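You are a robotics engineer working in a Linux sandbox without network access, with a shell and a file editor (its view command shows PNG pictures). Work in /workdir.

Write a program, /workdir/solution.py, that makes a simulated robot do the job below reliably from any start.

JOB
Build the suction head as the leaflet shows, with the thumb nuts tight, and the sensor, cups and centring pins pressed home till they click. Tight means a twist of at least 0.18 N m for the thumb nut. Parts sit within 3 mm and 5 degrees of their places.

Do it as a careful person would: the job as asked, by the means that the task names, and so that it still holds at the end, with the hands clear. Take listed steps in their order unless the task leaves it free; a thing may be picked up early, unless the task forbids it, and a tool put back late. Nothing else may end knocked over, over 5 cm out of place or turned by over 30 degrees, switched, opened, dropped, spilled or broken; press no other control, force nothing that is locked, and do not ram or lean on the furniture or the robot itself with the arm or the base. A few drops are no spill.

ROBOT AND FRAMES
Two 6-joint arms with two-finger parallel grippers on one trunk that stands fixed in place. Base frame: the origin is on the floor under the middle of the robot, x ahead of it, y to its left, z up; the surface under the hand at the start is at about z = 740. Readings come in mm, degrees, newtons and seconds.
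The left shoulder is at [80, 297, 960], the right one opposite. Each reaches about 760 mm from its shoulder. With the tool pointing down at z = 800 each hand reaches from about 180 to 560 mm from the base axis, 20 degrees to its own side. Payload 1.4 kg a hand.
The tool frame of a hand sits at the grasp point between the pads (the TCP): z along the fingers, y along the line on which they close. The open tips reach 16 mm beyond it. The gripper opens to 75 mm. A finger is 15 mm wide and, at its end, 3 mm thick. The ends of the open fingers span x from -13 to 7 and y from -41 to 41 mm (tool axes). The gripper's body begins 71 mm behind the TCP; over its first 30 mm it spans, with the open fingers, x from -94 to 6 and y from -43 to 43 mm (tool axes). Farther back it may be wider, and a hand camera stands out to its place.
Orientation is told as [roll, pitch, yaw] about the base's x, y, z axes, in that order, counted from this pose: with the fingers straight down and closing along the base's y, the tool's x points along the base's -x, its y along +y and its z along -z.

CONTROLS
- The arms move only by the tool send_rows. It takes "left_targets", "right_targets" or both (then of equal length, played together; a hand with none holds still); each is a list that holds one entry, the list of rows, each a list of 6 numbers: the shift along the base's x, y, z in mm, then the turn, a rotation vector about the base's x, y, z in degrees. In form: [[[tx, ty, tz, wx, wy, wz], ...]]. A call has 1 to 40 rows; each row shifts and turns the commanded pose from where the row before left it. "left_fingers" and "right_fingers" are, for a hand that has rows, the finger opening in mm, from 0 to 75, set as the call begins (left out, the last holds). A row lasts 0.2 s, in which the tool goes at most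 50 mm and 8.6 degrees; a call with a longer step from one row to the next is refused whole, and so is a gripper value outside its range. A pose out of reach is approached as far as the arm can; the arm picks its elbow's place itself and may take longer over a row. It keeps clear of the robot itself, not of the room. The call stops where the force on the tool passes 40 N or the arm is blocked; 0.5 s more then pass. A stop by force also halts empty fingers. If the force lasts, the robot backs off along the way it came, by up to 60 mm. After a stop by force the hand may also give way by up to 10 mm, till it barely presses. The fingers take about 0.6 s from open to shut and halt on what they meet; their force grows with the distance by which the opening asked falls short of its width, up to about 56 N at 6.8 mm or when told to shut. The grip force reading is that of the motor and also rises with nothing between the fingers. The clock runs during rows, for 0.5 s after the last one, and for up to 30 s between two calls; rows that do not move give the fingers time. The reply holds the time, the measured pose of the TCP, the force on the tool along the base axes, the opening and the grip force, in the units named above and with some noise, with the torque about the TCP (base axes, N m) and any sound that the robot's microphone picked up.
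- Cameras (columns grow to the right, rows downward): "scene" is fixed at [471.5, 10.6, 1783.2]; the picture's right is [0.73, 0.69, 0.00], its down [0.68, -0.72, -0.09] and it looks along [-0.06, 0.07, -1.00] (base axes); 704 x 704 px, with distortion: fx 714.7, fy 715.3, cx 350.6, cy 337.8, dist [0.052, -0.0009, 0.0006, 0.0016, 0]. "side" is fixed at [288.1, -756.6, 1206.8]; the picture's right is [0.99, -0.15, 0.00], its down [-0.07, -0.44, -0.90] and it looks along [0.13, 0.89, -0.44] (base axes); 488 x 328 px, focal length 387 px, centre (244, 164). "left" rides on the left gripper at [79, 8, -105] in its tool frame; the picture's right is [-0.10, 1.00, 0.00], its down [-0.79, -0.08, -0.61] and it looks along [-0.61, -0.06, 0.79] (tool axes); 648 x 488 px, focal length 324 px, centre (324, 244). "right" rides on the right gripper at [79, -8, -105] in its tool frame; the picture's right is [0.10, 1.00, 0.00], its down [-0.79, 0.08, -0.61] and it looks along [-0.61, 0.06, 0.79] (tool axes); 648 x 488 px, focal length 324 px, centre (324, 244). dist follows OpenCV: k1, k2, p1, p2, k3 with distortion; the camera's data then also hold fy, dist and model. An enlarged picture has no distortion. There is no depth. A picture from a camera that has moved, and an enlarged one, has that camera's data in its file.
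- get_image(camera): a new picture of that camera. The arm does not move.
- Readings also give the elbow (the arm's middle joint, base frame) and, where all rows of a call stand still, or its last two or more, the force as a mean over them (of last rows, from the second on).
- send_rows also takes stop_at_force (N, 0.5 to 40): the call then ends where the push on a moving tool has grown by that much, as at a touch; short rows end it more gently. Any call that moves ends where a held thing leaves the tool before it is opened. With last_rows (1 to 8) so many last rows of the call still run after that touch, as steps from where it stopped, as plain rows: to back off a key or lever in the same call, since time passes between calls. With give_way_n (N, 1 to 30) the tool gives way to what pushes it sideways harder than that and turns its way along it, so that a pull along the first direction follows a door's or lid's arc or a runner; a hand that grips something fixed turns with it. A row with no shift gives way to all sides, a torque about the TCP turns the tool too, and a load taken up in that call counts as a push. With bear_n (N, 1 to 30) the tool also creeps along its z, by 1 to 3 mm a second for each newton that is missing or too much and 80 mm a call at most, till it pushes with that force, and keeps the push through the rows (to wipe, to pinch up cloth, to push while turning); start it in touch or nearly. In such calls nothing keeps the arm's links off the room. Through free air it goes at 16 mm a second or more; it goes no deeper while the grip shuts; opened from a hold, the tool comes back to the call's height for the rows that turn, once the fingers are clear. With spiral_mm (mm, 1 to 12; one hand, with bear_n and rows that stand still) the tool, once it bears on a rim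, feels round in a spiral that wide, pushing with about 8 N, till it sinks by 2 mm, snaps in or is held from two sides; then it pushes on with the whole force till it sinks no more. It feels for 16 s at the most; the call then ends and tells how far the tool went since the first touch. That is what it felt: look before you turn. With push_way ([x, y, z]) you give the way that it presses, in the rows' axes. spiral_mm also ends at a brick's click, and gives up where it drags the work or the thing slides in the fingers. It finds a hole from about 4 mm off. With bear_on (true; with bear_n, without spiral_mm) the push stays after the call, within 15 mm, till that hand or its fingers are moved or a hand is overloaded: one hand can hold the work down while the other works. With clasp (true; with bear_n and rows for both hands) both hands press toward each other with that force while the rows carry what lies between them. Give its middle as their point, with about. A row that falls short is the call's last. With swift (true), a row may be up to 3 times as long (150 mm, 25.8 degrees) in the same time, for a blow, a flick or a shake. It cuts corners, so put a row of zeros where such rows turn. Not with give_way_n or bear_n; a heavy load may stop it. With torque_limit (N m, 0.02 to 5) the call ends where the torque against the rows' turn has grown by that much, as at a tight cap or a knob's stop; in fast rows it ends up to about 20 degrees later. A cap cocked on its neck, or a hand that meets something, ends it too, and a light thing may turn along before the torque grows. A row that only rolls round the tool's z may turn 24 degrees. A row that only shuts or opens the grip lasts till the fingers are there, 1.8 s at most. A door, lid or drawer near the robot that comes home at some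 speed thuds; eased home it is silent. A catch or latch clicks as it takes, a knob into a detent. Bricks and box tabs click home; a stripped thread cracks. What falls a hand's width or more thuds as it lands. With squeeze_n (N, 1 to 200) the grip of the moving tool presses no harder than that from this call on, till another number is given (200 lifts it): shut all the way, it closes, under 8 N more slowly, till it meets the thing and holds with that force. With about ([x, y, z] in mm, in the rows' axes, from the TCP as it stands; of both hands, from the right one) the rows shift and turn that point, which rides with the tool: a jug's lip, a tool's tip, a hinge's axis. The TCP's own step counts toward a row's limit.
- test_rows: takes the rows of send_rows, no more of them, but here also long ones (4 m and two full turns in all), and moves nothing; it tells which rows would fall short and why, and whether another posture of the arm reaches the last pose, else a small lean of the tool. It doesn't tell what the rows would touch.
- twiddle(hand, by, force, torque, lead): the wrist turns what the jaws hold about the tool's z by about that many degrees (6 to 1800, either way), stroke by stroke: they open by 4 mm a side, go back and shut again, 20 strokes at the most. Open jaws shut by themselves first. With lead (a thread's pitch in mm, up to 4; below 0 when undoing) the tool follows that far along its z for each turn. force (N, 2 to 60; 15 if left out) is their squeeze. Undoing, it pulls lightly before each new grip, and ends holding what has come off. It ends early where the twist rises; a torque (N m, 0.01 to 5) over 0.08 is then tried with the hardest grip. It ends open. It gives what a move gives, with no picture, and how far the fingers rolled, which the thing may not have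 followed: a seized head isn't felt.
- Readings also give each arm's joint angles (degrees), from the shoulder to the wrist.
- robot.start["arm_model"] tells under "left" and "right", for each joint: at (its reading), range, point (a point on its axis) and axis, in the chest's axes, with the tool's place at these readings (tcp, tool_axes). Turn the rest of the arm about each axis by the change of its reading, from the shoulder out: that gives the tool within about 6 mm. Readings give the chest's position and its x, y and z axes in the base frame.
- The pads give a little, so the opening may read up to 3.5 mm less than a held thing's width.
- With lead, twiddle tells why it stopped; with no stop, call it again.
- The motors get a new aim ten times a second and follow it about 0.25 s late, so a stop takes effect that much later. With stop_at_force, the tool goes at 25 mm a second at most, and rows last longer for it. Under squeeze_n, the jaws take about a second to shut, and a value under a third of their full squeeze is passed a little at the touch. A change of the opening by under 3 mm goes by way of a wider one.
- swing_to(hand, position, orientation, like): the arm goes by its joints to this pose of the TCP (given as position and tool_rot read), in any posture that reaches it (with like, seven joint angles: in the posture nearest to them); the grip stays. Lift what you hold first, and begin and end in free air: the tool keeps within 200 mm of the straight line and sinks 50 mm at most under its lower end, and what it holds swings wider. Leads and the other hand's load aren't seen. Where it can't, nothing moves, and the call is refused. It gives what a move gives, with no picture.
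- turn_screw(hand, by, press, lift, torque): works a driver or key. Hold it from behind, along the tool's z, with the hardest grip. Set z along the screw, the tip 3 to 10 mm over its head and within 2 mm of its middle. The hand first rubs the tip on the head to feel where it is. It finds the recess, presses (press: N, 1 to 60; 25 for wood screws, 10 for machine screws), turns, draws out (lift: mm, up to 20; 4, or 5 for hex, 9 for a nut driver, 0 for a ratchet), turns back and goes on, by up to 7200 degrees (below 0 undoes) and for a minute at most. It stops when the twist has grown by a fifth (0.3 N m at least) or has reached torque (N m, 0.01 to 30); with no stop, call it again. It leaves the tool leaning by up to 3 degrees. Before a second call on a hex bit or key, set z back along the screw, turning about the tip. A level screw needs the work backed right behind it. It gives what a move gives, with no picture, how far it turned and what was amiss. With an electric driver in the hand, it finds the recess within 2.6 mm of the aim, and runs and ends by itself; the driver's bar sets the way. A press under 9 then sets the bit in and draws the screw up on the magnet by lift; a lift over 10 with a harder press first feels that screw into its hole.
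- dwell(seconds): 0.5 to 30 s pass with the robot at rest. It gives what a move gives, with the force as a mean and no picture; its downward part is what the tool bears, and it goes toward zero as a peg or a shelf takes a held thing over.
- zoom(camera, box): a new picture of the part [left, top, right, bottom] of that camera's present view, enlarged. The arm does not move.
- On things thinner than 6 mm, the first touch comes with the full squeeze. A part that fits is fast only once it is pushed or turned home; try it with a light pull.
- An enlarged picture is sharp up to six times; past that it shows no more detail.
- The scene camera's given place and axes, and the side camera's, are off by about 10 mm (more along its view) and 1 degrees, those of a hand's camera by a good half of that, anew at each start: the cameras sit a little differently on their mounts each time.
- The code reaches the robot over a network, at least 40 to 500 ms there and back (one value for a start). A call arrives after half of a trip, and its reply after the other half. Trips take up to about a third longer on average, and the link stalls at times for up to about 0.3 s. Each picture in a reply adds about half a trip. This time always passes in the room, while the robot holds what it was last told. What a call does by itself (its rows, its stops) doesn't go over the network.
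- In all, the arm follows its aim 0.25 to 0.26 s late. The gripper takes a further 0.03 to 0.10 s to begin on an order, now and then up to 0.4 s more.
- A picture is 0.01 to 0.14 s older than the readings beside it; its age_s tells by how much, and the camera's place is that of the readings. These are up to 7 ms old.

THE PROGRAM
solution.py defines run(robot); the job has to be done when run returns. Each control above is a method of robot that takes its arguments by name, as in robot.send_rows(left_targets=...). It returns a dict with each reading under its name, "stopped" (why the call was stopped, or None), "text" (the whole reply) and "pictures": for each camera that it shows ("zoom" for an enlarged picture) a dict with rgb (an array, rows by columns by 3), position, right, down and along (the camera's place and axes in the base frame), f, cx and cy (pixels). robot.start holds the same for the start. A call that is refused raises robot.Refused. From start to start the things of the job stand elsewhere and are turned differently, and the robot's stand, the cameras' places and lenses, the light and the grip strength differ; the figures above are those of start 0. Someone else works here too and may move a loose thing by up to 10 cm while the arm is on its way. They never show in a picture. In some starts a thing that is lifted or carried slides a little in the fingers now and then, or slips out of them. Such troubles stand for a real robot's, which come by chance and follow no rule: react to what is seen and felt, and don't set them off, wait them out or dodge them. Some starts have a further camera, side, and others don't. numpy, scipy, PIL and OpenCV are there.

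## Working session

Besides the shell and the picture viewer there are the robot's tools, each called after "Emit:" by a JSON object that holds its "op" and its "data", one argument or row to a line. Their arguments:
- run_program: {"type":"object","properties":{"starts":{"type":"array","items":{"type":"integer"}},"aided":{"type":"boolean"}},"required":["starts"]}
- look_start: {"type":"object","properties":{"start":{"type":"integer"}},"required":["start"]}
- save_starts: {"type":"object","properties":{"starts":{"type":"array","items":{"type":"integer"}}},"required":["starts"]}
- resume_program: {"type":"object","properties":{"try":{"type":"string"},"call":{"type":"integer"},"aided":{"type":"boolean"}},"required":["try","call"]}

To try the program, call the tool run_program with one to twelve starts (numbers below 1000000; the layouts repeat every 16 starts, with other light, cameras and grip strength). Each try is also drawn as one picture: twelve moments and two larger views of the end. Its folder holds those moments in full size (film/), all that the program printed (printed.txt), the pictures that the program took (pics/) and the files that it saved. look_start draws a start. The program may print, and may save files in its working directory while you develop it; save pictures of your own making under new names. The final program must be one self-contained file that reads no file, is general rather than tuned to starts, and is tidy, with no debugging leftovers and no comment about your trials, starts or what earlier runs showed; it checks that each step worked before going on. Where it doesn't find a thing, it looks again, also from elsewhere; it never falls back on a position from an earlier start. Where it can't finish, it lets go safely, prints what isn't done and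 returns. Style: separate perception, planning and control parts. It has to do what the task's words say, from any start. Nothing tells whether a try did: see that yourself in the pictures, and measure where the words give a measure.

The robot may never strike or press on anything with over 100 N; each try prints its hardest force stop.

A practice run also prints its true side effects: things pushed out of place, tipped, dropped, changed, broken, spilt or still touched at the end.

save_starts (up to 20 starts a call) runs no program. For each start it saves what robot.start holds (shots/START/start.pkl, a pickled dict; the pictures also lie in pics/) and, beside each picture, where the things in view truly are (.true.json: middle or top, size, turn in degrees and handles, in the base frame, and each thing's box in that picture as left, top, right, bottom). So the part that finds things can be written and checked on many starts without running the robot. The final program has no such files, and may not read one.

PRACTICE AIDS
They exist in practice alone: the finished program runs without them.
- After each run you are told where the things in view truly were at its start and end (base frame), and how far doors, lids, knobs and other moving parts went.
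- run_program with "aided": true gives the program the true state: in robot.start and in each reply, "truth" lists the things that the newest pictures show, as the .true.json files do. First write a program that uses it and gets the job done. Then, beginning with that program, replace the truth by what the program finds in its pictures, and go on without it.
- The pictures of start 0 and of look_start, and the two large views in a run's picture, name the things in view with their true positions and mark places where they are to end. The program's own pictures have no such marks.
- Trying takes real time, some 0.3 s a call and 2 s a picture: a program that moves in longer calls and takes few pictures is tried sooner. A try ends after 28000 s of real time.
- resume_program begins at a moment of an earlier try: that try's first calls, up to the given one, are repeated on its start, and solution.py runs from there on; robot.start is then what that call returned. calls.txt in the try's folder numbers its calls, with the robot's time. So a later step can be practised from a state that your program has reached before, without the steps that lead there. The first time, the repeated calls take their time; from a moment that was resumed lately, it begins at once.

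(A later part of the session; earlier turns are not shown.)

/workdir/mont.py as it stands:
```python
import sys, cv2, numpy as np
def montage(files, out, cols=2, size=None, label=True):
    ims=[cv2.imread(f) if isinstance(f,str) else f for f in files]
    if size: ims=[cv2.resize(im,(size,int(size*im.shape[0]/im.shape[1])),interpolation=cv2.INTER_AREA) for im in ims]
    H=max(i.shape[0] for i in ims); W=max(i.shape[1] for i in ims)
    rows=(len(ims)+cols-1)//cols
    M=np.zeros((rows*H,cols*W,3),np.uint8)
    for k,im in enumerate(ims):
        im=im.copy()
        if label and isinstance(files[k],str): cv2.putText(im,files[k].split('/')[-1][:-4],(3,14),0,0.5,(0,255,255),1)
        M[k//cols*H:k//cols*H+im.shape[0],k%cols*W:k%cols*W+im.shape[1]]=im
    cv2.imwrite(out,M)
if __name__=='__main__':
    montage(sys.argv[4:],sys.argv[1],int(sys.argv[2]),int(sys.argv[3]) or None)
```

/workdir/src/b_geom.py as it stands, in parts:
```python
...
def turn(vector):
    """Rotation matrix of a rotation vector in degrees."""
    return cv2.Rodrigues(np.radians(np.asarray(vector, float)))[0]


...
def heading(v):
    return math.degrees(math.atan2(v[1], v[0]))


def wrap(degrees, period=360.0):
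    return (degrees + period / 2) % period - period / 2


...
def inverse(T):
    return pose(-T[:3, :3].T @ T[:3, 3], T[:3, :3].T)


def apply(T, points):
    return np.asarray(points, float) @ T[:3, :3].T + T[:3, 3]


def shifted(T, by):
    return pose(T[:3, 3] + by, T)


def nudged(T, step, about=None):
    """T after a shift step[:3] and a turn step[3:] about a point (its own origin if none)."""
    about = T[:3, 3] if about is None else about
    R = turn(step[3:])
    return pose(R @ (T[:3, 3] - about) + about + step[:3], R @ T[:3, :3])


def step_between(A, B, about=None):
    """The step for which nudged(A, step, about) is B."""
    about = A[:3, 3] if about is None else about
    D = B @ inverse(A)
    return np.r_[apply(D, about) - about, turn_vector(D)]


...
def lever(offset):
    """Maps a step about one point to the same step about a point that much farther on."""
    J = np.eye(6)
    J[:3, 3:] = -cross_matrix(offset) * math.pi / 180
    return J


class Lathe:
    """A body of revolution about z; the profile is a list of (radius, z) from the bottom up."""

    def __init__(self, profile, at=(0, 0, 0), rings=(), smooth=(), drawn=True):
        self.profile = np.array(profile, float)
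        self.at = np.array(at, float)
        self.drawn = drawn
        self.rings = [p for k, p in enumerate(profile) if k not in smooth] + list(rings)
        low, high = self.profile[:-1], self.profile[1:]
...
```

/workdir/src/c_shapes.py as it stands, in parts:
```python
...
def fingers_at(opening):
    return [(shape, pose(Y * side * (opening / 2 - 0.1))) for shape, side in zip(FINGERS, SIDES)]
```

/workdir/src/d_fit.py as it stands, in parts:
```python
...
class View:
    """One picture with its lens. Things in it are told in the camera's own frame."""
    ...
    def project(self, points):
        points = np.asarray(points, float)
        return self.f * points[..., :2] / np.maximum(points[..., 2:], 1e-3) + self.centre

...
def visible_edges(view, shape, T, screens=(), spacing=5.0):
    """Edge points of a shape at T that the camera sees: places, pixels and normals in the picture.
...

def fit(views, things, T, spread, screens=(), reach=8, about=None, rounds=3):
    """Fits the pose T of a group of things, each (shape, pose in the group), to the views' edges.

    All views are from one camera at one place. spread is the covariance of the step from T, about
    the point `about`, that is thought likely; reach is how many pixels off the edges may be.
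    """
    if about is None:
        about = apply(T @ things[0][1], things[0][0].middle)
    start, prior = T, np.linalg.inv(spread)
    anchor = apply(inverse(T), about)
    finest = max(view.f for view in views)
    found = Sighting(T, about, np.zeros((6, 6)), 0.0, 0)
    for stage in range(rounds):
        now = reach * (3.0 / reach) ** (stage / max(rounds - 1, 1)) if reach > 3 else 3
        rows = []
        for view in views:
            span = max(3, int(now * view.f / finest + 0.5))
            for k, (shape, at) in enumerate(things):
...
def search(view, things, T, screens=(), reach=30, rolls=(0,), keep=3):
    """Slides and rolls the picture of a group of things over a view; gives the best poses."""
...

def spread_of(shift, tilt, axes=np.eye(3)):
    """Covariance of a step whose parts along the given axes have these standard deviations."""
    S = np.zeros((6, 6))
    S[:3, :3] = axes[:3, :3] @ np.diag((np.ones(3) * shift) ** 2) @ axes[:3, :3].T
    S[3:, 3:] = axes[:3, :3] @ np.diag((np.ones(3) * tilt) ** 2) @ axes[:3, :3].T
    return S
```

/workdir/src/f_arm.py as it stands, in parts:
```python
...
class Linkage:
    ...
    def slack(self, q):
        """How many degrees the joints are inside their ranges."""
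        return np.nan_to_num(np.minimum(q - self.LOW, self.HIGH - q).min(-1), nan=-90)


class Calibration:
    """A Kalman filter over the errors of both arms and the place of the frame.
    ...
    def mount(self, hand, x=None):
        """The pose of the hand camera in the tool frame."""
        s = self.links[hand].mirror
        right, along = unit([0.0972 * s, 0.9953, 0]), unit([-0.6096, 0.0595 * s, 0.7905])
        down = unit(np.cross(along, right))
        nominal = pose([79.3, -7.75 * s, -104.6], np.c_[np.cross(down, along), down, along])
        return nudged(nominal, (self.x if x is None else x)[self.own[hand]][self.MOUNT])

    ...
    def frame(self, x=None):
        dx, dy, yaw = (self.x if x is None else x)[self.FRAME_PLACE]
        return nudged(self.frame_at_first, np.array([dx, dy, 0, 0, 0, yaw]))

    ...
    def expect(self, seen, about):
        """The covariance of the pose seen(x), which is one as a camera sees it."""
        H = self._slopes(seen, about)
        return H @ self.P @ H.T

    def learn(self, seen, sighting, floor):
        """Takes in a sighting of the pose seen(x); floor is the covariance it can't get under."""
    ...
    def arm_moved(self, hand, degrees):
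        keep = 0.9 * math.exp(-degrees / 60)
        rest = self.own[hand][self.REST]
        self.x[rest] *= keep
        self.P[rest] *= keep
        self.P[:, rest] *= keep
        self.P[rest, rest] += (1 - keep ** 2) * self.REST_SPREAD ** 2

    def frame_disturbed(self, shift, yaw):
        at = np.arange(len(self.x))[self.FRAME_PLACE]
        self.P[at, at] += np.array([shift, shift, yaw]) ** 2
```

```bash
cd /workdir; cat > src/g_world.py <<'E'
# ======================================================================================
# What is known of the workplace
# ======================================================================================

class Thing:
    """A thing with its pose on the table, on the frame or in a hand.

    doubt is the covariance of a step about its middle, in the axes of what carries it.
    """

    def __init__(self, kind, local, doubt, carrier="table"):
        self.kind, self.local, self.doubt, self.carrier = kind, local, doubt, carrier


class Body:
    """The link to the robot, with its newest readings."""

    def __init__(self, robot):
        self.robot, self.readings = robot, dict(robot.start)

    def call(self, control, **arguments):
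        reply = getattr(self.robot, control)(**arguments)
        self.readings.update((key, value) for key, value in reply.items() if key != "pictures")
        return reply

    def joints(self, hand):
        return np.delete(np.array(self.readings[hand + "_joint angles"], float), 2)

    def opening(self, hand):
        return float(self.readings[hand + "_opening"])


class World:
    """The things, and where they and the hands are."""

    def __init__(self, body, frame):
        self.body, self.calibration = body, Calibration(frame)
        self.table = frame[2, 3]
        self.frame = Thing(FRAME, np.eye(4), np.zeros((6, 6)), "frame")
        self.things = [self.frame]

    def carrier_pose(self, carrier):
        if carrier in HANDS:
            return self.calibration.tool(carrier, self.body.joints(carrier))
        return self.calibration.frame() if carrier == "frame" else np.eye(4)

    def pose(self, thing):
        return self.carrier_pose(thing.carrier) @ thing.local

    def hand_over(self, thing, carrier, T=None):
        """Notes that something else now carries a thing, where it is or at the pose T."""
        T = self.pose(thing) if T is None else T
        change = inverse(self.carrier_pose(carrier)) @ self.carrier_pose(thing.carrier)
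        thing.local, thing.doubt = inverse(self.carrier_pose(carrier)) @ T, turned(thing.doubt, change)
        thing.carrier = carrier

    def load(self, hand):
        return next((thing for thing in self.things if thing.carrier == hand), None)

    def gripper(self, hand):
        """The shapes of a hand, in its tool frame."""
        return fingers_at(self.body.opening(hand)) + [(PALM, np.eye(4))]

    def screens(self, camera, but=()):
        """All that may hide something from a camera, in the camera's frame."""
        back = inverse(camera)
        found = [(t.kind.shape, back @ self.pose(t)) for t in self.things if t not in but]
        for hand in HANDS:
            tool = back @ self.carrier_pose(hand)
            found += [(shape, tool @ at) for shape, at in self.gripper(hand)]
        return found

E
python3 - <<'E'
s=open('/workdir/src/d_fit.py').read()
i=s.index('def spread_of')
s=s[:i]
open('/workdir/src/d_fit.py','w').write(s)
s=open('/workdir/src/b_geom.py').read()
s=s.replace('''class Lathe:''','''def turned(covariance, R):
    """The covariance of a step, told in other axes."""
    both = np.kron(np.eye(2), R[:3, :3])
    return both @ covariance @ both.T


def spread_of(shift, tilt, axes=np.eye(3)):
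    """Covariance of a step whose parts along the given axes have these standard deviations."""
    return turned(np.diag(np.r_[np.ones(3) * shift, np.ones(3) * tilt] ** 2), axes)


class Lathe:''')
open('/workdir/src/b_geom.py','w').write(s)
E
cat > src/h_eyes.py <<'E'
# ======================================================================================
# Perception: looking with the hand cameras
# ======================================================================================

class Eye:
    """The camera on one hand."""

    def __init__(self, world, hand):
        self.world, self.hand, self.calibration = world, hand, world.calibration
        self.views = []

    def camera(self, x=None):
        return self.calibration.camera(self.hand, self.world.body.joints(self.hand), x)

    def look(self, closely_at=None, radius=30.0):
        """Takes a picture, and an enlarged one of a ball round a point if one is given."""
        body = self.world.body
        self.views = [View(body.call("get_image", camera=self.hand)["pictures"][self.hand])]
        if closely_at is not None:
            view, point = self.views[0], apply(inverse(self.camera()), closely_at)
            times = np.clip(view.size[1] / 2 / (view.f * radius / max(point[2], 50)), 1.5, 4)
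            half = view.size / times / 2
            middle = np.clip(view.project(point), half, view.size - half)
            part = [int(v) for v in np.r_[middle - half, middle + half]]
            self.views.append(View(body.call("zoom", camera=self.hand, box=part)["pictures"]["zoom"]))

    def _best_fit(self, group, T, doubt, screens, about):
        """Fits a group in the newest pictures, searching as widely as the doubt asks for."""
        wide, finest = self.views[0], max(view.f for view in self.views)
        points = apply(T @ group[0][1], group[0][0].corners[::5])
        slips = [np.sqrt(np.trace((lever(p - about) @ doubt @ lever(p - about).T)[:3, :3]))
                 / max(p[2], 80) for p in points[:: max(1, len(points) // 8)]]
        reach = float(np.clip(2.5 * wide.f * np.median(slips), 4, 60))
        starts = [T]
        if reach > 7:
            rolls = (-6, -3, 0, 3, 6) if reach > 30 else (0,)
            starts += search(wide, group, T, screens, int(reach), rolls)
        found = max((fit([wide], group, start, doubt, screens, 7, about, expected=T) for start in starts),
                    key=lambda sighting: sighting.support)
        if len(self.views) > 1:
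            found = fit(self.views, group, found.T, doubt, screens, int(2.5 * finest / wide.f), about,
                        expected=T)
        return found

    def learn_mount(self):
        """Finds the camera's place on the hand from the fingers' outlines."""
        def seen(x):
            return inverse(self.calibration.mount(self.hand, x))

        T = seen(self.calibration.x)
        about, fingers = T[:3, 3], fingers_at(self.world.body.opening(self.hand))
        doubt = self.calibration.expect(seen, about)
        found = max((fit(self.views, fingers, shifted(T, (dx, dy, 0)), doubt, (), 9, about, expected=T)
                     for dx in (-8, -3, 3, 8) for dy in (-8, -3, 3, 8)), key=lambda s: s.support)
        if found.support > 0.5:
            self.calibration.learn(seen, found, spread_of(0.1, 0.2))
        return found.support > 0.5

    def learn_from_frame(self):
        """Corrects the calibration by the frame, if that is well in view."""
        def seen(x):
            return inverse(self.camera(x)) @ self.calibration.frame(x)

        T = seen(self.calibration.x)
        about = T[:3, 3]
        screens = self.world.screens(self.camera(), but=[self.world.frame])
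        found = self._best_fit([(FRAME.shape, np.eye(4))], T, self.calibration.expect(seen, about),
                               screens, about)
        good = found.support > 0.5 and found.count > 80
        if good:
            self.calibration.learn(seen, found, spread_of(0.1, 0.04))
        return good

    def sight(self, thing, doubt=None, local=None):
        """Fits a thing in the newest pictures, from where it is thought to be."""
        to_camera = inverse(self.camera()) @ self.world.carrier_pose(thing.carrier)
        T = to_camera @ (thing.local if local is None else local)
        about = apply(T, thing.kind.shape.middle)
        doubt = turned(thing.doubt if doubt is None else doubt, to_camera)
        found = self._best_fit([(thing.kind.shape, np.eye(4))], T, doubt,
                               self.world.screens(self.camera(), but=[thing]), about)
        found.local = inverse(to_camera) @ found.T
        found.doubt = turned(np.linalg.inv(found.information + np.linalg.inv(doubt)), inverse(to_camera))
        return found

E
python3 - <<'E'
s=open('/workdir/src/d_fit.py').read()
s=s.replace("def fit(views, things, T, spread, screens=(), reach=8, about=None, rounds=3):","def fit(views, things, T, spread, screens=(), reach=8, about=None, rounds=3, expected=None):")
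s=s.replace('''    All views are from one camera at one place. spread is the covariance of the step from T, about
    the point `about`, that is thought likely; reach is how many pixels off the edges may be.
    """
    if about is None:
        about = apply(T @ things[0][1], things[0][0].middle)
    start, prior = T, np.linalg.inv(spread)
    anchor = apply(inverse(T), about)''','''    All views are from one camera at one place. spread is the covariance of the likely step from
    the expected pose (T if none), about the point `about`; reach is how many pixels off the edges
    may be at T.
    """
    start, prior = T if expected is None else expected, np.linalg.inv(spread)
    if about is None:
        about = apply(start @ things[0][1], things[0][0].middle)
    anchor = apply(inverse(start), about)''')
open('/workdir/src/d_fit.py','w').write(s)
E
cat > src/m_control.py <<'E'
# ======================================================================================
# Control: moving one arm
# ======================================================================================

STILL = [0.0] * 6


class Arm:
    """Drives one arm by its joints.

    Friction keeps each joint short of its aim, so the aim is led ahead by that much.
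    """

    LAG = np.array([0.25, 0.78, 0.62, 0.38, 0.35, 0.4])

    def __init__(self, world, hand):
        self.world, self.body, self.hand = world, world.body, hand
        self.calibration, self.links = world.calibration, world.calibration.links[hand]
        self.eye = Eye(world, hand)
        self.aim = self.q

    @property
    def q(self):
        return self.body.joints(self.hand)

    @property
    def tool(self):
        return self.world.carrier_pose(self.hand)

    @property
    def opening(self):
        return self.body.opening(self.hand)

    def act(self, control, **arguments):
        """Makes a call that may move this arm."""
        before = self.q
        reply = self.body.call(control, **arguments)
        self.calibration.arm_moved(self.hand, np.abs(self.q - before).max())
        return reply

    def send(self, rows, opening=None, **options):
        options[self.hand + "_targets"] = [[[float(v) for v in row] for row in rows]]
        if opening is not None:
            options[self.hand + "_fingers"] = float(np.clip(opening, 0, WIDE_OPEN))
        return self.act("send_rows", **options)

    def rows_to(self, aims, pace):
        """Rows that lead the aim through these joint sets, at most `pace` mm a row."""
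        marks = np.vstack([self.aim, aims])
        T = self.links.pose(marks)
        steps = np.array([step_between(a, b) for a, b in zip(T, T[1:])])
        lengths = np.maximum(np.linalg.norm(steps[:, :3], axis=1) / pace,
                             np.linalg.norm(steps[:, 3:], axis=1) / min(7.0, pace / 4))
        along = np.r_[0, np.cumsum(lengths + 1e-9)]
        count = int(along[-1]) + 1
        weights = np.ones(count + 2 * (count > 2))
        weights[[0, -1]] = 0.5
        at = np.r_[0, np.cumsum(weights)] / weights.sum() * along[-1]
        T = self.links.pose(np.array([np.interp(at, along, column) for column in marks.T]).T)
        return [step_between(a, b) for a, b in zip(T, T[1:])]

    def follow(self, path, pace=40.0, opening=None, rest=0, **options):
        """Moves through joint sets that lie close together. Gives the last reply."""
        lead, last, aims = self.aim - self.q, self.q, []
        for q in path:
            lead = np.clip(lead + 8 * (q - last), -self.LAG, self.LAG)
            aims.append(q + lead)
            last = q
        rows = self.rows_to(np.array(aims), pace) + [STILL] * rest
        for first in range(0, len(rows), 40):
            reply = self.send(rows[first:first + 40], opening, **options)
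            if reply["stopped"]:
                self.aim = self.q
                return reply
        self.aim = aims[-1]
        return reply

    def line(self, goal):
        """The joint sets of a straight move of the tool."""
        return self.calibration.joints(self.hand, straight(self.tool, goal))


def straight(A, B, spacing=6.0):
    """Poses on the straight way from A to B, without A."""
    step = step_between(A, B)
    count = int(max(np.linalg.norm(step[:3]) / spacing, np.linalg.norm(step[3:]) / (spacing / 3))) + 1
    return np.array([nudged(A, step * (k + 1) / count) for k in range(count)])

E
cat > dev/harness.py <<'E'

# ---------------- development harness ----------------
import pickle, time, os, sys, traceback
np.set_printoptions(suppress=True,linewidth=200,precision=1)
class Logged:
    def __init__(s,robot,n=0,verbose=1):
        s.robot=robot; s.start=robot.start; s.Refused=robot.Refused; s.log=[]; s.n=n; s.verbose=verbose
    def __getattr__(s,name):
        if name.startswith('__') or name=='robot': raise AttributeError(name)
        def call(**kw):
            try: r=getattr(s.robot,name)(**kw)
            except s.Refused as e: print('REFUSED',name,e); raise
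            s.n+=1
            s.log.append(dict(name=name,kw=kw,n=s.n,r={k:v for k,v in r.items() if k!='pictures'},pics={c:{k:v for k,v in p.items() if k!='rgb'} for c,p in r['pictures'].items()}))
            extra=[l for l in r['text'].split('\n') if not l.startswith(('left_','right_','time_s','chest','truth'))] if not r['pictures'] else []
            if extra and s.verbose: print('  #%d %s t=%s'%(s.n,name,r.get('time_s')),' | '.join(extra)[:400])
            return r
        return call
    def save(s): pickle.dump(s.log,open('log.pkl','wb'))
def truth_things(r):
    T={}
    for t in r.get('truth',[]): T.setdefault(t['name'],[]).append(t)
    return T
def truth_pose(t): return pose(t['centre'][:2]+[t['foot_top_z'][0]],turn(t['yaw']*Z))
def aimed(p,yaw,lean=0,side=0): return pose(p,turn(yaw*Z)@turn(-lean*Y)@turn(side*X)@TOOL_DOWN)
def jline(arm,q): return np.linspace(arm.q,q,30)[1:]
def overlay(eye,things,name,k=-1):
    v=eye.views[k]; im=v.rgb[:,:,::-1].copy(); B=inverse(eye.camera())
    for t in things:
        for u in visible_edges(v,t.kind.shape,B@eye.world.pose(t),eye.world.screens(eye.camera(),[t]),4)[1].round().astype(int): im[u[1],u[0]]=(0,255,255)
    cv2.imwrite(name+'.png',im)
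E
cat > dev/e5.py <<'E'
def settle(arm,T,n=3,tag=''):
    out=[]
    for i in range(n):
        arm.follow(arm.line(T),pace=25,rest=1); e=step_between(T,arm.tool); out.append(e[:3].round(1))
        if np.linalg.norm(e[:2])<0.8 and abs(e[2])<1.5: break
    print('settle',tag,*out,'lead',(arm.aim-arm.q).round(2))
def calibrate(W,arm):
    F=W.calibration.frame()[:3,3]; s=arm.links.mirror
    for k,(off,yaw,lean) in enumerate((([-60,-40*s,200],30*s,5),([-50,-60*s,170],-20*s,20),([-60,-20*s,170],80*s,15))):
        q=W.calibration.joints(arm.hand,aimed(F+off,yaw,lean)); assert arm.links.slack(q)>0,q
        arm.follow(jline(arm,q),rest=1); arm.eye.look(); T=arm.tool
        if k==0: print('mount',arm.eye.learn_mount())
        print('frame',arm.eye.learn_from_frame(),step_between(T,arm.tool))
def park(arm): arm.follow(jline(arm,np.array([-75,0,105,70,90,0.])))
def azim(arm,p): return heading(p[:3]-arm.links.shoulder)
def pick(W,arm,th,zg,zc,yaw,lean,op,up=70,G0=None,**kw):
    """grip point zg on the part's axis lies at tool z=zc"""
    grasp=lambda: aimed(apply(W.pose(th),[0,0,zg]),yaw,lean)@pose([0,0,-zc])
    T=grasp()@pose([0,0,-55]); q=W.calibration.joints(arm.hand,shifted(T,[0,0,40])); assert arm.links.slack(q)>0,q
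    arm.follow(jline(arm,q),opening=op); settle(arm,T,1)
    arm.eye.look(apply(W.pose(th),th.kind.shape.middle),th.kind.shape.radius+10)
    f=arm.eye.sight(th); print('sight',th.kind.name,round(f.support,2),f.count,step_between(th.local,f.local)); th.local=f.local; overlay(arm.eye,[th],'pick%d'%W.body.robot.n)
    settle(arm,grasp(),3,'grasp')
    r=arm.send([STILL],0,**kw); print('grip',arm.opening,r[arm.hand+'_grip_force'])
    W.hand_over(th,arm.hand); th.doubt=spread_of([2,1,2],[2,4,2])
    arm.follow(arm.line(shifted(arm.tool,[0,0,up])),pace=20); print('lifted',arm.opening)
def inhand(W,arm,th):
    f=arm.eye.sight(th); print('inhand',round(f.support,2),f.count,step_between(th.local,f.local),np.sqrt(np.diag(f.doubt)).round(2)); th.local=f.local
def hover(W,arm,th,seat,gap,yaw):
    """seat: function giving the world pose of the part at the mouth"""
    def goal():
        S=seat(); L=th.local
        c=[shifted(S,[0,0,gap])@pose(R=turn(a*Z))@inverse(L) for a in (np.arange(0,360,1) if th.kind.is_round else (0,180))]
        return min(c,key=lambda T:abs(wrap(heading(-T[:3,0])-yaw)))
    q=W.calibration.joints(arm.hand,shifted(goal(),[0,0,50])); assert arm.links.slack(q)>0,q
    arm.follow(jline(arm,q)); settle(arm,goal(),1)
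    for k in range(2):
        arm.eye.look(apply(W.pose(th),[0,0,10]),45); T=arm.tool; print('frame',arm.eye.learn_from_frame(),step_between(T,arm.tool)); inhand(W,arm,th)
        print('err',step_between(goal(),arm.tool)); overlay(arm.eye,[th,W.frame],'hover%d'%W.body.robot.n)
        if k==0: settle(arm,goal(),3,'hover')
def press(W,arm,th,seat,n=3,**kw):
    way=(arm.links.pose(arm.q)@inverse(arm.tool))[:3,:3]@-Z
    r=arm.send([STILL]*n,push_way=[float(v) for v in way],**kw); arm.aim=arm.q
    print('pressed',step_between(seat(),W.pose(th))[:3],r[arm.hand+'_wrist_force'],arm.opening); return r
def release(W,arm,th,op,up=60):
    arm.send([STILL],op); W.hand_over(th,'frame'); th.doubt=spread_of([1,1,4],2)
    T=arm.tool@pose([0,0,-up]); settle(arm,T,1,'away'); W.calibration.frame_disturbed(1,.5)
    arm.eye.look(apply(W.pose(th),th.kind.shape.middle),50); print('frame',arm.eye.learn_from_frame(),W.calibration.x[6:9])
    f=arm.eye.sight(th); th.local=f.local; print('placed',round(f.support,2),f.local[:3,3],f.local[:2,2]*57); overlay(arm.eye,[th,W.frame],'done%d'%W.body.robot.n)
def setup(robot):
    R=Logged(robot); TT=truth_things(robot.start); W=World(Body(R),truth_pose(TT['suction head frame'][0]))
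    return R,TT,W,{h:Arm(W,h) for h in HANDS}
def add(W,kind,t):
    th=Thing(kind,truth_pose(t),spread_of([4,4,2],[1,1,2])); W.things.append(th); return th
def checkpoint(R,W,A,TT):
    rb=W.body.robot; W.body.robot=None
    for a in A.values(): a.eye.views=[]
    import copy
    st=dict(cal=W.calibration.__dict__.copy(),things=[(t.kind.name,t.local,t.doubt,t.carrier) for t in W.things[1:]],aim={h:a.aim for h,a in A.items()},TT=TT,n=R.n,readings=W.body.readings); st['cal'].pop('links')
    pickle.dump(st,open('state%d.pkl'%R.n,'wb')); W.body.robot=rb; print('CHECKPOINT',R.n)
def restore(robot,f):
    st=pickle.load(open(f,'rb')); R=Logged(robot,st['n']); B=Body(R); B.readings=st['readings']; W=World(B,st['cal']['frame_at_first']); W.calibration.__dict__.update(st['cal'])
    K={k.name:k for k in globals().values() if isinstance(k,Kind)}
    W.things+=[Thing(K[n],l,d,c) for n,l,d,c in st['things']]; A={h:Arm(W,h) for h in HANDS}
    for h in A: A[h].aim=st['aim'][h]
    return R,st['TT'],W,A
E
cat > dev/e6.py <<'E'
def run(robot):
    R,TT,W,A=setup(robot); r,l=A['right'],A['left']
    try:
        park(l); calibrate(W,r)
        on=lambda xy,z: (lambda: W.calibration.frame()@pose([*xy,z]))
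        th=add(W,SENSOR,TT['tray sensor'][0])
        pick(W,r,th,60,4,azim(r,th.local[:3,3]),8,40,60)
        seat=on(COLLAR,SOCKET_TOP); hover(W,r,th,seat,8,azim(r,seat()[:3,3])); checkpoint(R,W,A,TT)
        print(press(W,r,th,seat,bear_n=20,spiral_mm=4)['text']); release(W,r,th,40); checkpoint(R,W,A,TT)
        print(R.test_rows(right_targets=[[[0,0,10,0,0,0]]])['text'])
        park(r); calibrate(W,l)
        th=add(W,SLEEVE,TT['spacer sleeve'][2])
        pick(W,l,th,33,4,azim(l,th.local[:3,3]),0,40,110)
        seat=on((100,55),STUD_TOP); hover(W,l,th,seat,8,azim(l,seat()[:3,3])); checkpoint(R,W,A,TT)
        press(W,l,th,seat,bear_n=8,spiral_mm=4); release(W,l,th,40); checkpoint(R,W,A,TT)
    finally: R.save()
E
cat > b.sh <<'E'
#!/bin/bash
# b.sh [dev files...] : builds solution.py
cd /workdir; for f in src/*.py; do cat $f; echo; done | cat -s > /tmp/s.py
python3 - "$@" <<'P'
import sys,re
s=''.join(open(f).read().rstrip('\n')+'\n\n\n' for f in sorted(__import__('glob').glob('/workdir/src/*.py'))).rstrip('\n')+'\n'
for f in sys.argv[1:]: s+=open('/workdir/dev/'+f+'.py').read()
compile(s,'solution.py','exec'); open('/workdir/solution.py','w').write(s)
P
E
chmod +x b.sh; ./b.sh harness e5 e6
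```

```text
(no output)
```

Emit:
{"op": "run_program", "data": {
  "starts": [0],
  "aided": true
}}

```text
start 0: the program crashed; ended at 27 s after 15 calls; force stops 0; side effects: sh sensor is still touched; picture: runs/008_start0/film.png
truly, at the start (base frame, mm): suction head frame middle [410.0, 54.0, 785.0], turned 75.0 degrees; vacuum block middle [566.0, -177.0, 766.0], turned 88.0 degrees; spacer sleeve middle [525.0, 411.0, 762.0], turned -169.0 degrees; spacer sleeve middle [258.0, 249.0, 762.0], turned 111.0 degrees; spacer sleeve middle [475.0, 250.0, 762.0], turned 10.0 degrees; spacer sleeve middle [242.0, 287.0, 762.0], turned -161.0 degrees; cup rail middle [252.0, 70.0, 756.0], turned -82.0 degrees; cup rail middle [561.0, 93.0, 756.0], turned 86.0 degrees; tray sensor middle [495.0, -210.0, 793.0], turned 90.0 degrees; thumb nut middle [416.0, 445.0, 748.0], turned -91.0 degrees; thumb nut middle [350.0, 358.0, 760.0], turned 170.0 degrees; thumb nut middle [220.0, 336.0, 748.0], turned -50.0 degrees; thumb nut middle [466.0, 411.0, 748.0], turned -88.0 degrees; suction cup middle [421.0, -256.0, 754.0], turned -15.0 degrees; suction cup middle [315.0, -251.0, 754.0], turned 164.0 degrees; suction cup middle [259.0, -98.0, 754.0], turned 109.0 degrees
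truly, at the end (base frame, mm): suction head frame middle [410.0, 54.0, 785.0], turned 75.0 degrees; vacuum block middle [566.0, -177.0, 766.0], turned 88.0 degrees; spacer sleeve middle [525.0, 411.0, 762.0], turned -169.0 degrees; spacer sleeve middle [258.0, 249.0, 762.0], turned 111.0 degrees; spacer sleeve middle [475.0, 250.0, 762.0], turned 10.0 degrees; spacer sleeve middle [242.0, 287.0, 762.0], turned -161.0 degrees; cup rail middle [252.0, 70.0, 756.0], turned -82.0 degrees; cup rail middle [561.0, 93.0, 756.0], turned 86.0 degrees; tray sensor middle [493.0, -210.0, 850.0], turned 90.0 degrees; thumb nut middle [416.0, 445.0, 748.0], turned -91.0 degrees; thumb nut middle [350.0, 358.0, 760.0], turned 170.0 degrees; thumb nut middle [220.0, 336.0, 748.0], turned -50.0 degrees; thumb nut middle [466.0, 411.0, 748.0], turned -88.0 degrees; suction cup middle [421.0, -256.0, 754.0], turned -15.0 degrees; suction cup middle [315.0, -251.0, 754.0], turned 164.0 degrees; suction cup middle [259.0, -98.0, 754.0], turned 109.0 degrees
  #1 send_rows t=3.3 left joints allow a turn about the tool's z of: [120.0, -120.0]
  #2 send_rows t=5.6 right joints allow a turn about the tool's z of: [100.0, -140.0]
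mount True
frame True [ 5.2  7.  -3.3 -1.5 -4.2  2.3]
  #4 send_rows t=9.9 right joints allow a turn about the tool's z of: [50.0, -190.0]
frame True [-4.5 -2.6  0.6 -0.3 -0.1  0.2]
  #6 send_rows t=15.1 right joints allow a turn about the tool's z of: [150.0, -90.0]
frame True [-1.2  1.9  0.7  0.1  0.1 -0.1]
  #8 send_rows t=19.3 right joints allow a turn about the tool's z of: [120.0, -120.0]
  #9 send_rows t=20.6 right joints allow a turn about the tool's z of: [120.0, -120.0]
settle  [-1.2  1.1  0.6] lead [ 0.1  0.7  0.8 -0.8  0.3  0. ]
sight sensor 0.4 304 [-0.2 -1.2  8.1 -0.  -0.7 -0. ]
  #12 send_rows t=22.8 right joints allow a turn about the tool's z of: [120.0, -120.0]
  #13 send_rows t=23.9 right joints allow a turn about the tool's z of: [120.0, -120.0]
settle grasp [-2.   0.2 -1.1] [-0.1  0.1 -0.7] lead [-0.2  0.4 -0.6 -0.4 -0.1 -0.3]
  #14 send_rows t=25.0 right joints allow a turn about the tool's z of: [120.0, -120.0]
grip 10.9 55.9
  #15 send_rows t=27.0 right joints allow a turn about the tool's z of: [120.0, -120.0]
lifted 10.9
Traceback (most recent call last):
  File "solution.py", line 1073, in run
    seat=on(COLLAR,SOCKET_TOP); hover(W,r,th,seat,8,azim(r,seat()[:3,3])); checkpoint(R,W,A,TT)
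                                ~~~~~^^^^^^^^^^^^^^^^^^^^^^^^^^^^^^^^^^^^
  File "solution.py", line 1034, in hover
    q=W.calibration.joints(arm.hand,shifted(goal(),[0,0,50])); assert arm.links.slack(q)>0,q
                                                                      ^^^^^^^^^^^^^^^^^^^^
AssertionError: [nan nan nan nan nan nan]
```

```bash
cd /workdir; sed -i "s/if not l.startswith(('left_','right_','time_s','chest','truth'))\]/if not l.startswith(('left_','right_','time_s','chest','truth')) and 'joints allow' not in l]/" dev/harness.py
sed -i "s/azim(r,th.local\[:3,3\]),8,40,60)/azim(r,th.local[:3,3]),27,40,60)/; s/        th=add(W,SENSOR,TT\['tray sensor'\]\[0\])/        th=add(W,SENSOR,TT['tray sensor'][0]); W.things.append(Thing(SENSOR_TRAY,pose(th.local[:3,3]+[-95,35,-12]),spread_of(2,1)))/" dev/e6.py; ./b.sh harness e5 e6
```

```text
(no output)
```

Emit:
{"op": "run_program", "data": {
  "starts": [0],
  "aided": true
}}

```text
start 0: the program ran to its end; ended at 115 s after 59 calls; force stops 0; side effects: none; picture: runs/009_start0/film.png
truly, at the start (base frame, mm): suction head frame middle [410.0, 54.0, 785.0], turned 75.0 degrees; vacuum block middle [566.0, -177.0, 766.0], turned 88.0 degrees; spacer sleeve middle [525.0, 411.0, 762.0], turned -169.0 degrees; spacer sleeve middle [258.0, 249.0, 762.0], turned 111.0 degrees; spacer sleeve middle [475.0, 250.0, 762.0], turned 10.0 degrees; spacer sleeve middle [242.0, 287.0, 762.0], turned -161.0 degrees; cup rail middle [252.0, 70.0, 756.0], turned -82.0 degrees; cup rail middle [561.0, 93.0, 756.0], turned 86.0 degrees; tray sensor middle [495.0, -210.0, 793.0], turned 90.0 degrees; thumb nut middle [416.0, 445.0, 748.0], turned -91.0 degrees; thumb nut middle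 [350.0, 358.0, 760.0], turned 170.0 degrees; thumb nut middle [220.0, 336.0, 748.0], turned -50.0 degrees; thumb nut middle [466.0, 411.0, 748.0], turned -88.0 degrees; suction cup middle [421.0, -256.0, 754.0], turned -15.0 degrees; suction cup middle [315.0, -251.0, 754.0], turned 164.0 degrees; suction cup middle [259.0, -98.0, 754.0], turned 109.0 degrees
truly, at the end (base frame, mm): suction head frame middle [410.0, 55.0, 785.0], turned 75.0 degrees; vacuum block middle [566.0, -177.0, 766.0], turned 88.0 degrees; spacer sleeve middle [525.0, 411.0, 762.0], turned -169.0 degrees; spacer sleeve middle [258.0, 249.0, 762.0], turned 111.0 degrees; spacer sleeve middle [294.0, 58.0, 748.0], turned 76.0 degrees; spacer sleeve middle [242.0, 287.0, 762.0], turned -161.0 degrees; cup rail middle [252.0, 69.0, 756.0], turned -82.0 degrees; cup rail middle [561.0, 93.0, 756.0], turned 86.0 degrees; tray sensor middle [420.0, 91.0, 795.0], turned 125.0 degrees; thumb nut middle [416.0, 445.0, 748.0], turned -91.0 degrees; thumb nut middle [350.0, 358.0, 760.0], turned 170.0 degrees; thumb nut middle [220.0, 336.0, 748.0], turned -50.0 degrees; thumb nut middle [466.0, 411.0, 748.0], turned -88.0 degrees; suction cup middle [421.0, -256.0, 754.0], turned -15.0 degrees; suction cup middle [315.0, -251.0, 754.0], turned 164.0 degrees; suction cup middle [259.0, -98.0, 754.0], turned 109.0 degrees
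 from two sides; the commanded pose is now the measured one
pressed [ -1.6   0.9 -18.6] [-1.3, -0.2, -0.2] 10.9
time_s: 43.5
left_position: [122.4, 543.4, 979.4]
left_tool_rot: [0.6, -6.3, 74.8]
left_wrist_force: [0.2, -0.8, 0.0]
left_mean force: [0.08, -0.7, -0.65]
left_ft_torque: [-0.03, -0.02, 0.03]
left_opening: 74.9
left_grip_force: 0.0
left_joint angles: [-75.2, -0.7, 0.0, 104.7, 69.7, 90.6, -0.3]
left_elbow: [63.8, 315.8, 1224.0]
right_position: [414.5, 80.1, 819.6]
right_tool_rot: [5.4, -24.3, 44.5]
right_wrist_force: [-1.3, -0.2, -0.2]
right_mean force: [1.31, 0.83, 5.3]
right_ft_torque: [0.17, -0.27, -0.01]
right_opening: 10.9
right_grip_force: 55.9
right_joint angles: [45.3, 49.3, 0.0, 71.9, 34.4, 85.0, 0.8]
right_elbow: [215.1, -143.3, 1132.0]
right joints allow a turn about the tool's z of: [120.0, -120.0]
the right tool went since the first touch: [0.0, -0.3, -0.9]
chest position: [0.0, 0.0, 959.8]
chest axes: [[1.0, 0.0, 0.0], [0.0, 1.0, 0.0], [0.0, 0.0, 1.0]]
heard: snap
stopped in row 3 (right hand): it sank and bears again, or is held from two sides; the commanded pose is now the measured one
settle away [-0.2 -1.3 -5.3] lead [-0.2 -1.1  0.1  0.9 -0.3 -0.2]
frame True [-0.5  0.1  0. ]
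placed 0.79 [36.5  0.7 15.3] [0.1 0.1]
CHECKPOINT 28
  #29 test_rows t=None every row is in reach
every row is in reach
mount True
frame True [ 3.3 -7.8  0.5  0.  -1.4  4.8]
frame True [-1.8 -2.  -0.2 -0.2  0.1 -0.4]
frame True [-0.1  1.7  0.5  0.2 -0.1  0.3]
settle  [-2.  -2.1 -3.7] lead [-0.6  0.4  0.4 -0.3 -0.5 -0.7]
sight spacer sleeve 0.83 355 [-1.6  4.4 -2.5  0.7 -0.2  0. ]
settle grasp [-1.7 -2.  -2.2] [-0.8 -2.1 -2.4] [-0.8 -2.1 -2.4] lead [-0.5 -1.4  1.1 -0.7 -0.4 -0.6]
grip 16.0 55.8
lifted 16.0
settle  [-1.2 -0.9 -3.1] lead [-0.5  0.   0.9 -0.7 -0.5 -0.1]
frame True [ 0.7 -1.9  1.  -0.3 -0.2 -0. ]
inhand 0.73 175 [-0.6 -1.6  0.9  0.3  0.1  0. ] [0.2 0.1 0.3 0.1 0.2 2. ]
err [-0.4 -4.4 -2.9 -0.1  0.7  0.3]
settle hover [-0.8  0.4 -2.4] [-1.3 -1.5 -2.8] [-0.6 -0.2 -1. ] lead [-0.4 -1.1 -0.4  0.1 -0.4 -0.4]
frame True [-0.  -0.7 -0.1 -0.1 -0.   0. ]
inhand 0.77 175 [-0.1 -0.   0.2  0.1  0.   0. ] [0.2 0.1 0.3 0.1 0.2 2. ]
err [-0.5 -1.  -1.3  0.1  0.3 -0.1]
CHECKPOINT 54
  #55 send_rows t=110.8 the left tool went since the first touch: [-0.3, -0.6, -0.1]
pressed [ 4.3 -4.5 -2.3] [-2.0, 0.6, 8.5] 16.0
settle away [ -0.2  -1.5 -19.4] lead [ 0.1 -2.6 -2.5  3.1  0.6 -0.2]
frame True [-1.1 -0.4 -0.2]
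placed 0.28 [95.5 46.3 80.9] [-1.9  1.6]
CHECKPOINT 59
```

```bash
cd /workdir/runs/009_start0; head -20 printed.txt | cut -c1-250; python3 - <<'E'
import pickle
L=pickle.load(open('log.pkl','rb'))
for e in L:
    if e['n'] in(53,54,55,56,23,24): print(e['n'],e['name'],{k:v for k,v in e['kw'].items() if 'targets' not in k},[l for l in e['r']['text'].split('\n') if l.startswith(('time','left_pos','left_tool','left_mean','stopped','heard'))])
E
ls *.png; cd ../..; python3 mont.py v/a.png 3 648 runs/009_start0/{hover*,done*}.png
```

```text
mount True
frame True [ 5.4  7.1 -4.3 -1.5 -4.2  2.2]
frame True [-4.  -2.   1.6 -0.3 -0.1  0.3]
frame True [-1.2  1.3  0.3 -0.   0.2 -0.1]
settle  [-2.6 -0.7 -0.4] lead [-0.2  0.8  0.6 -1.1 -0.4  0.2]
sight sensor 0.56 262 [-5.  -5.7  1.  -0.6 -0.7  0. ]
settle grasp [-0.3  0.2 -0.6] lead [-0.3  0.6 -0.4 -0.7 -0.5 -0.4]
grip 10.9 56.3
lifted 10.9
settle  [-2.7 -1.4 -1.4] lead [-0.4  0.8  0.5 -1.   0.2 -0.3]
frame True [ 0.6  3.   1.4  0.1 -0.   0.3]
inhand 0.67 233 [-0.4  1.8  1.  -0.1 -1.2  0.1] [0.4 0.1 0.6 0.8 0.5 1.8]
err [-3.6  2.4 -0.7  0.5 -0.3  0.5]
settle hover [-2.2 -1.1 -3.4] [-0.1  1.5  1.2] [-1.3  0.2 -1.3] lead [-0.4 -0.7  0.3 -0.1 -0.2 -0.4]
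frame True [-0.2 -0.3 -0.9 -0.1  0.   0. ]
inhand 0.71 235 [ 0.2  0.1 -0.6 -0.1 -0.4  0.1] [0.4 0.1 0.6 0.8 0.5 1.8]
err [-2.1 -0.8 -1.8  0.2 -0.1  0.1]
CHECKPOINT 23
  #24 send_rows t=43.5 the right tool went since the first touch: [0.0, -0.3, -0.9] | heard: snap | stopped in row 3 (right hand): it sank and bears again, or is held from two sides; the commanded pose is now the measured one
pressed [ -1.6   0.9 -18.6] [-1.3, -0.2, -0.2] 10.9
23 zoom {'camera': 'right', 'box': [202, 50, 450, 237]} []
24 send_rows {'push_way': [-0.08129492560575335, 0.033218675155859544, -0.9961363635023291], 'bear_n': 20, 'spiral_mm': 4} ['time_s: 43.5', 'left_position: [122.4, 543.4, 979.4]', 'left_tool_rot: [0.6, -6.3, 74.8]', 'left_mean force: [0.08, -0.7, -0.65]', 'heard: snap', 'stopped in row 3 (right hand): it sank and bears again, or is held from two sides; the commanded pose is now the measured one']
53 get_image {'camera': 'left'} []
54 zoom {'camera': 'left', 'box': [195, 122, 456, 318]} []
55 send_rows {'push_way': [-0.034073855725319714, -0.00881725770287864, -0.9993804222229946], 'bear_n': 8, 'spiral_mm': 4} ['time_s: 110.8', 'left_position: [386.2, 162.8, 863.4]', 'left_tool_rot: [-0.9, 0.7, -28.1]', 'left_mean force: [0.33, 0.09, 9.07]']
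56 send_rows {'left_fingers': 40.0} ['time_s: 112.1', 'left_position: [389.3, 160.7, 850.8]', 'left_tool_rot: [-1.0, 0.6, -27.6]', 'left_mean force: [-0.85, 0.41, 4.12]']
done28.png
done59.png
film.png
hover18.png
hover23.png
hover49.png
hover54.png
pick11.png
pick40.png
```

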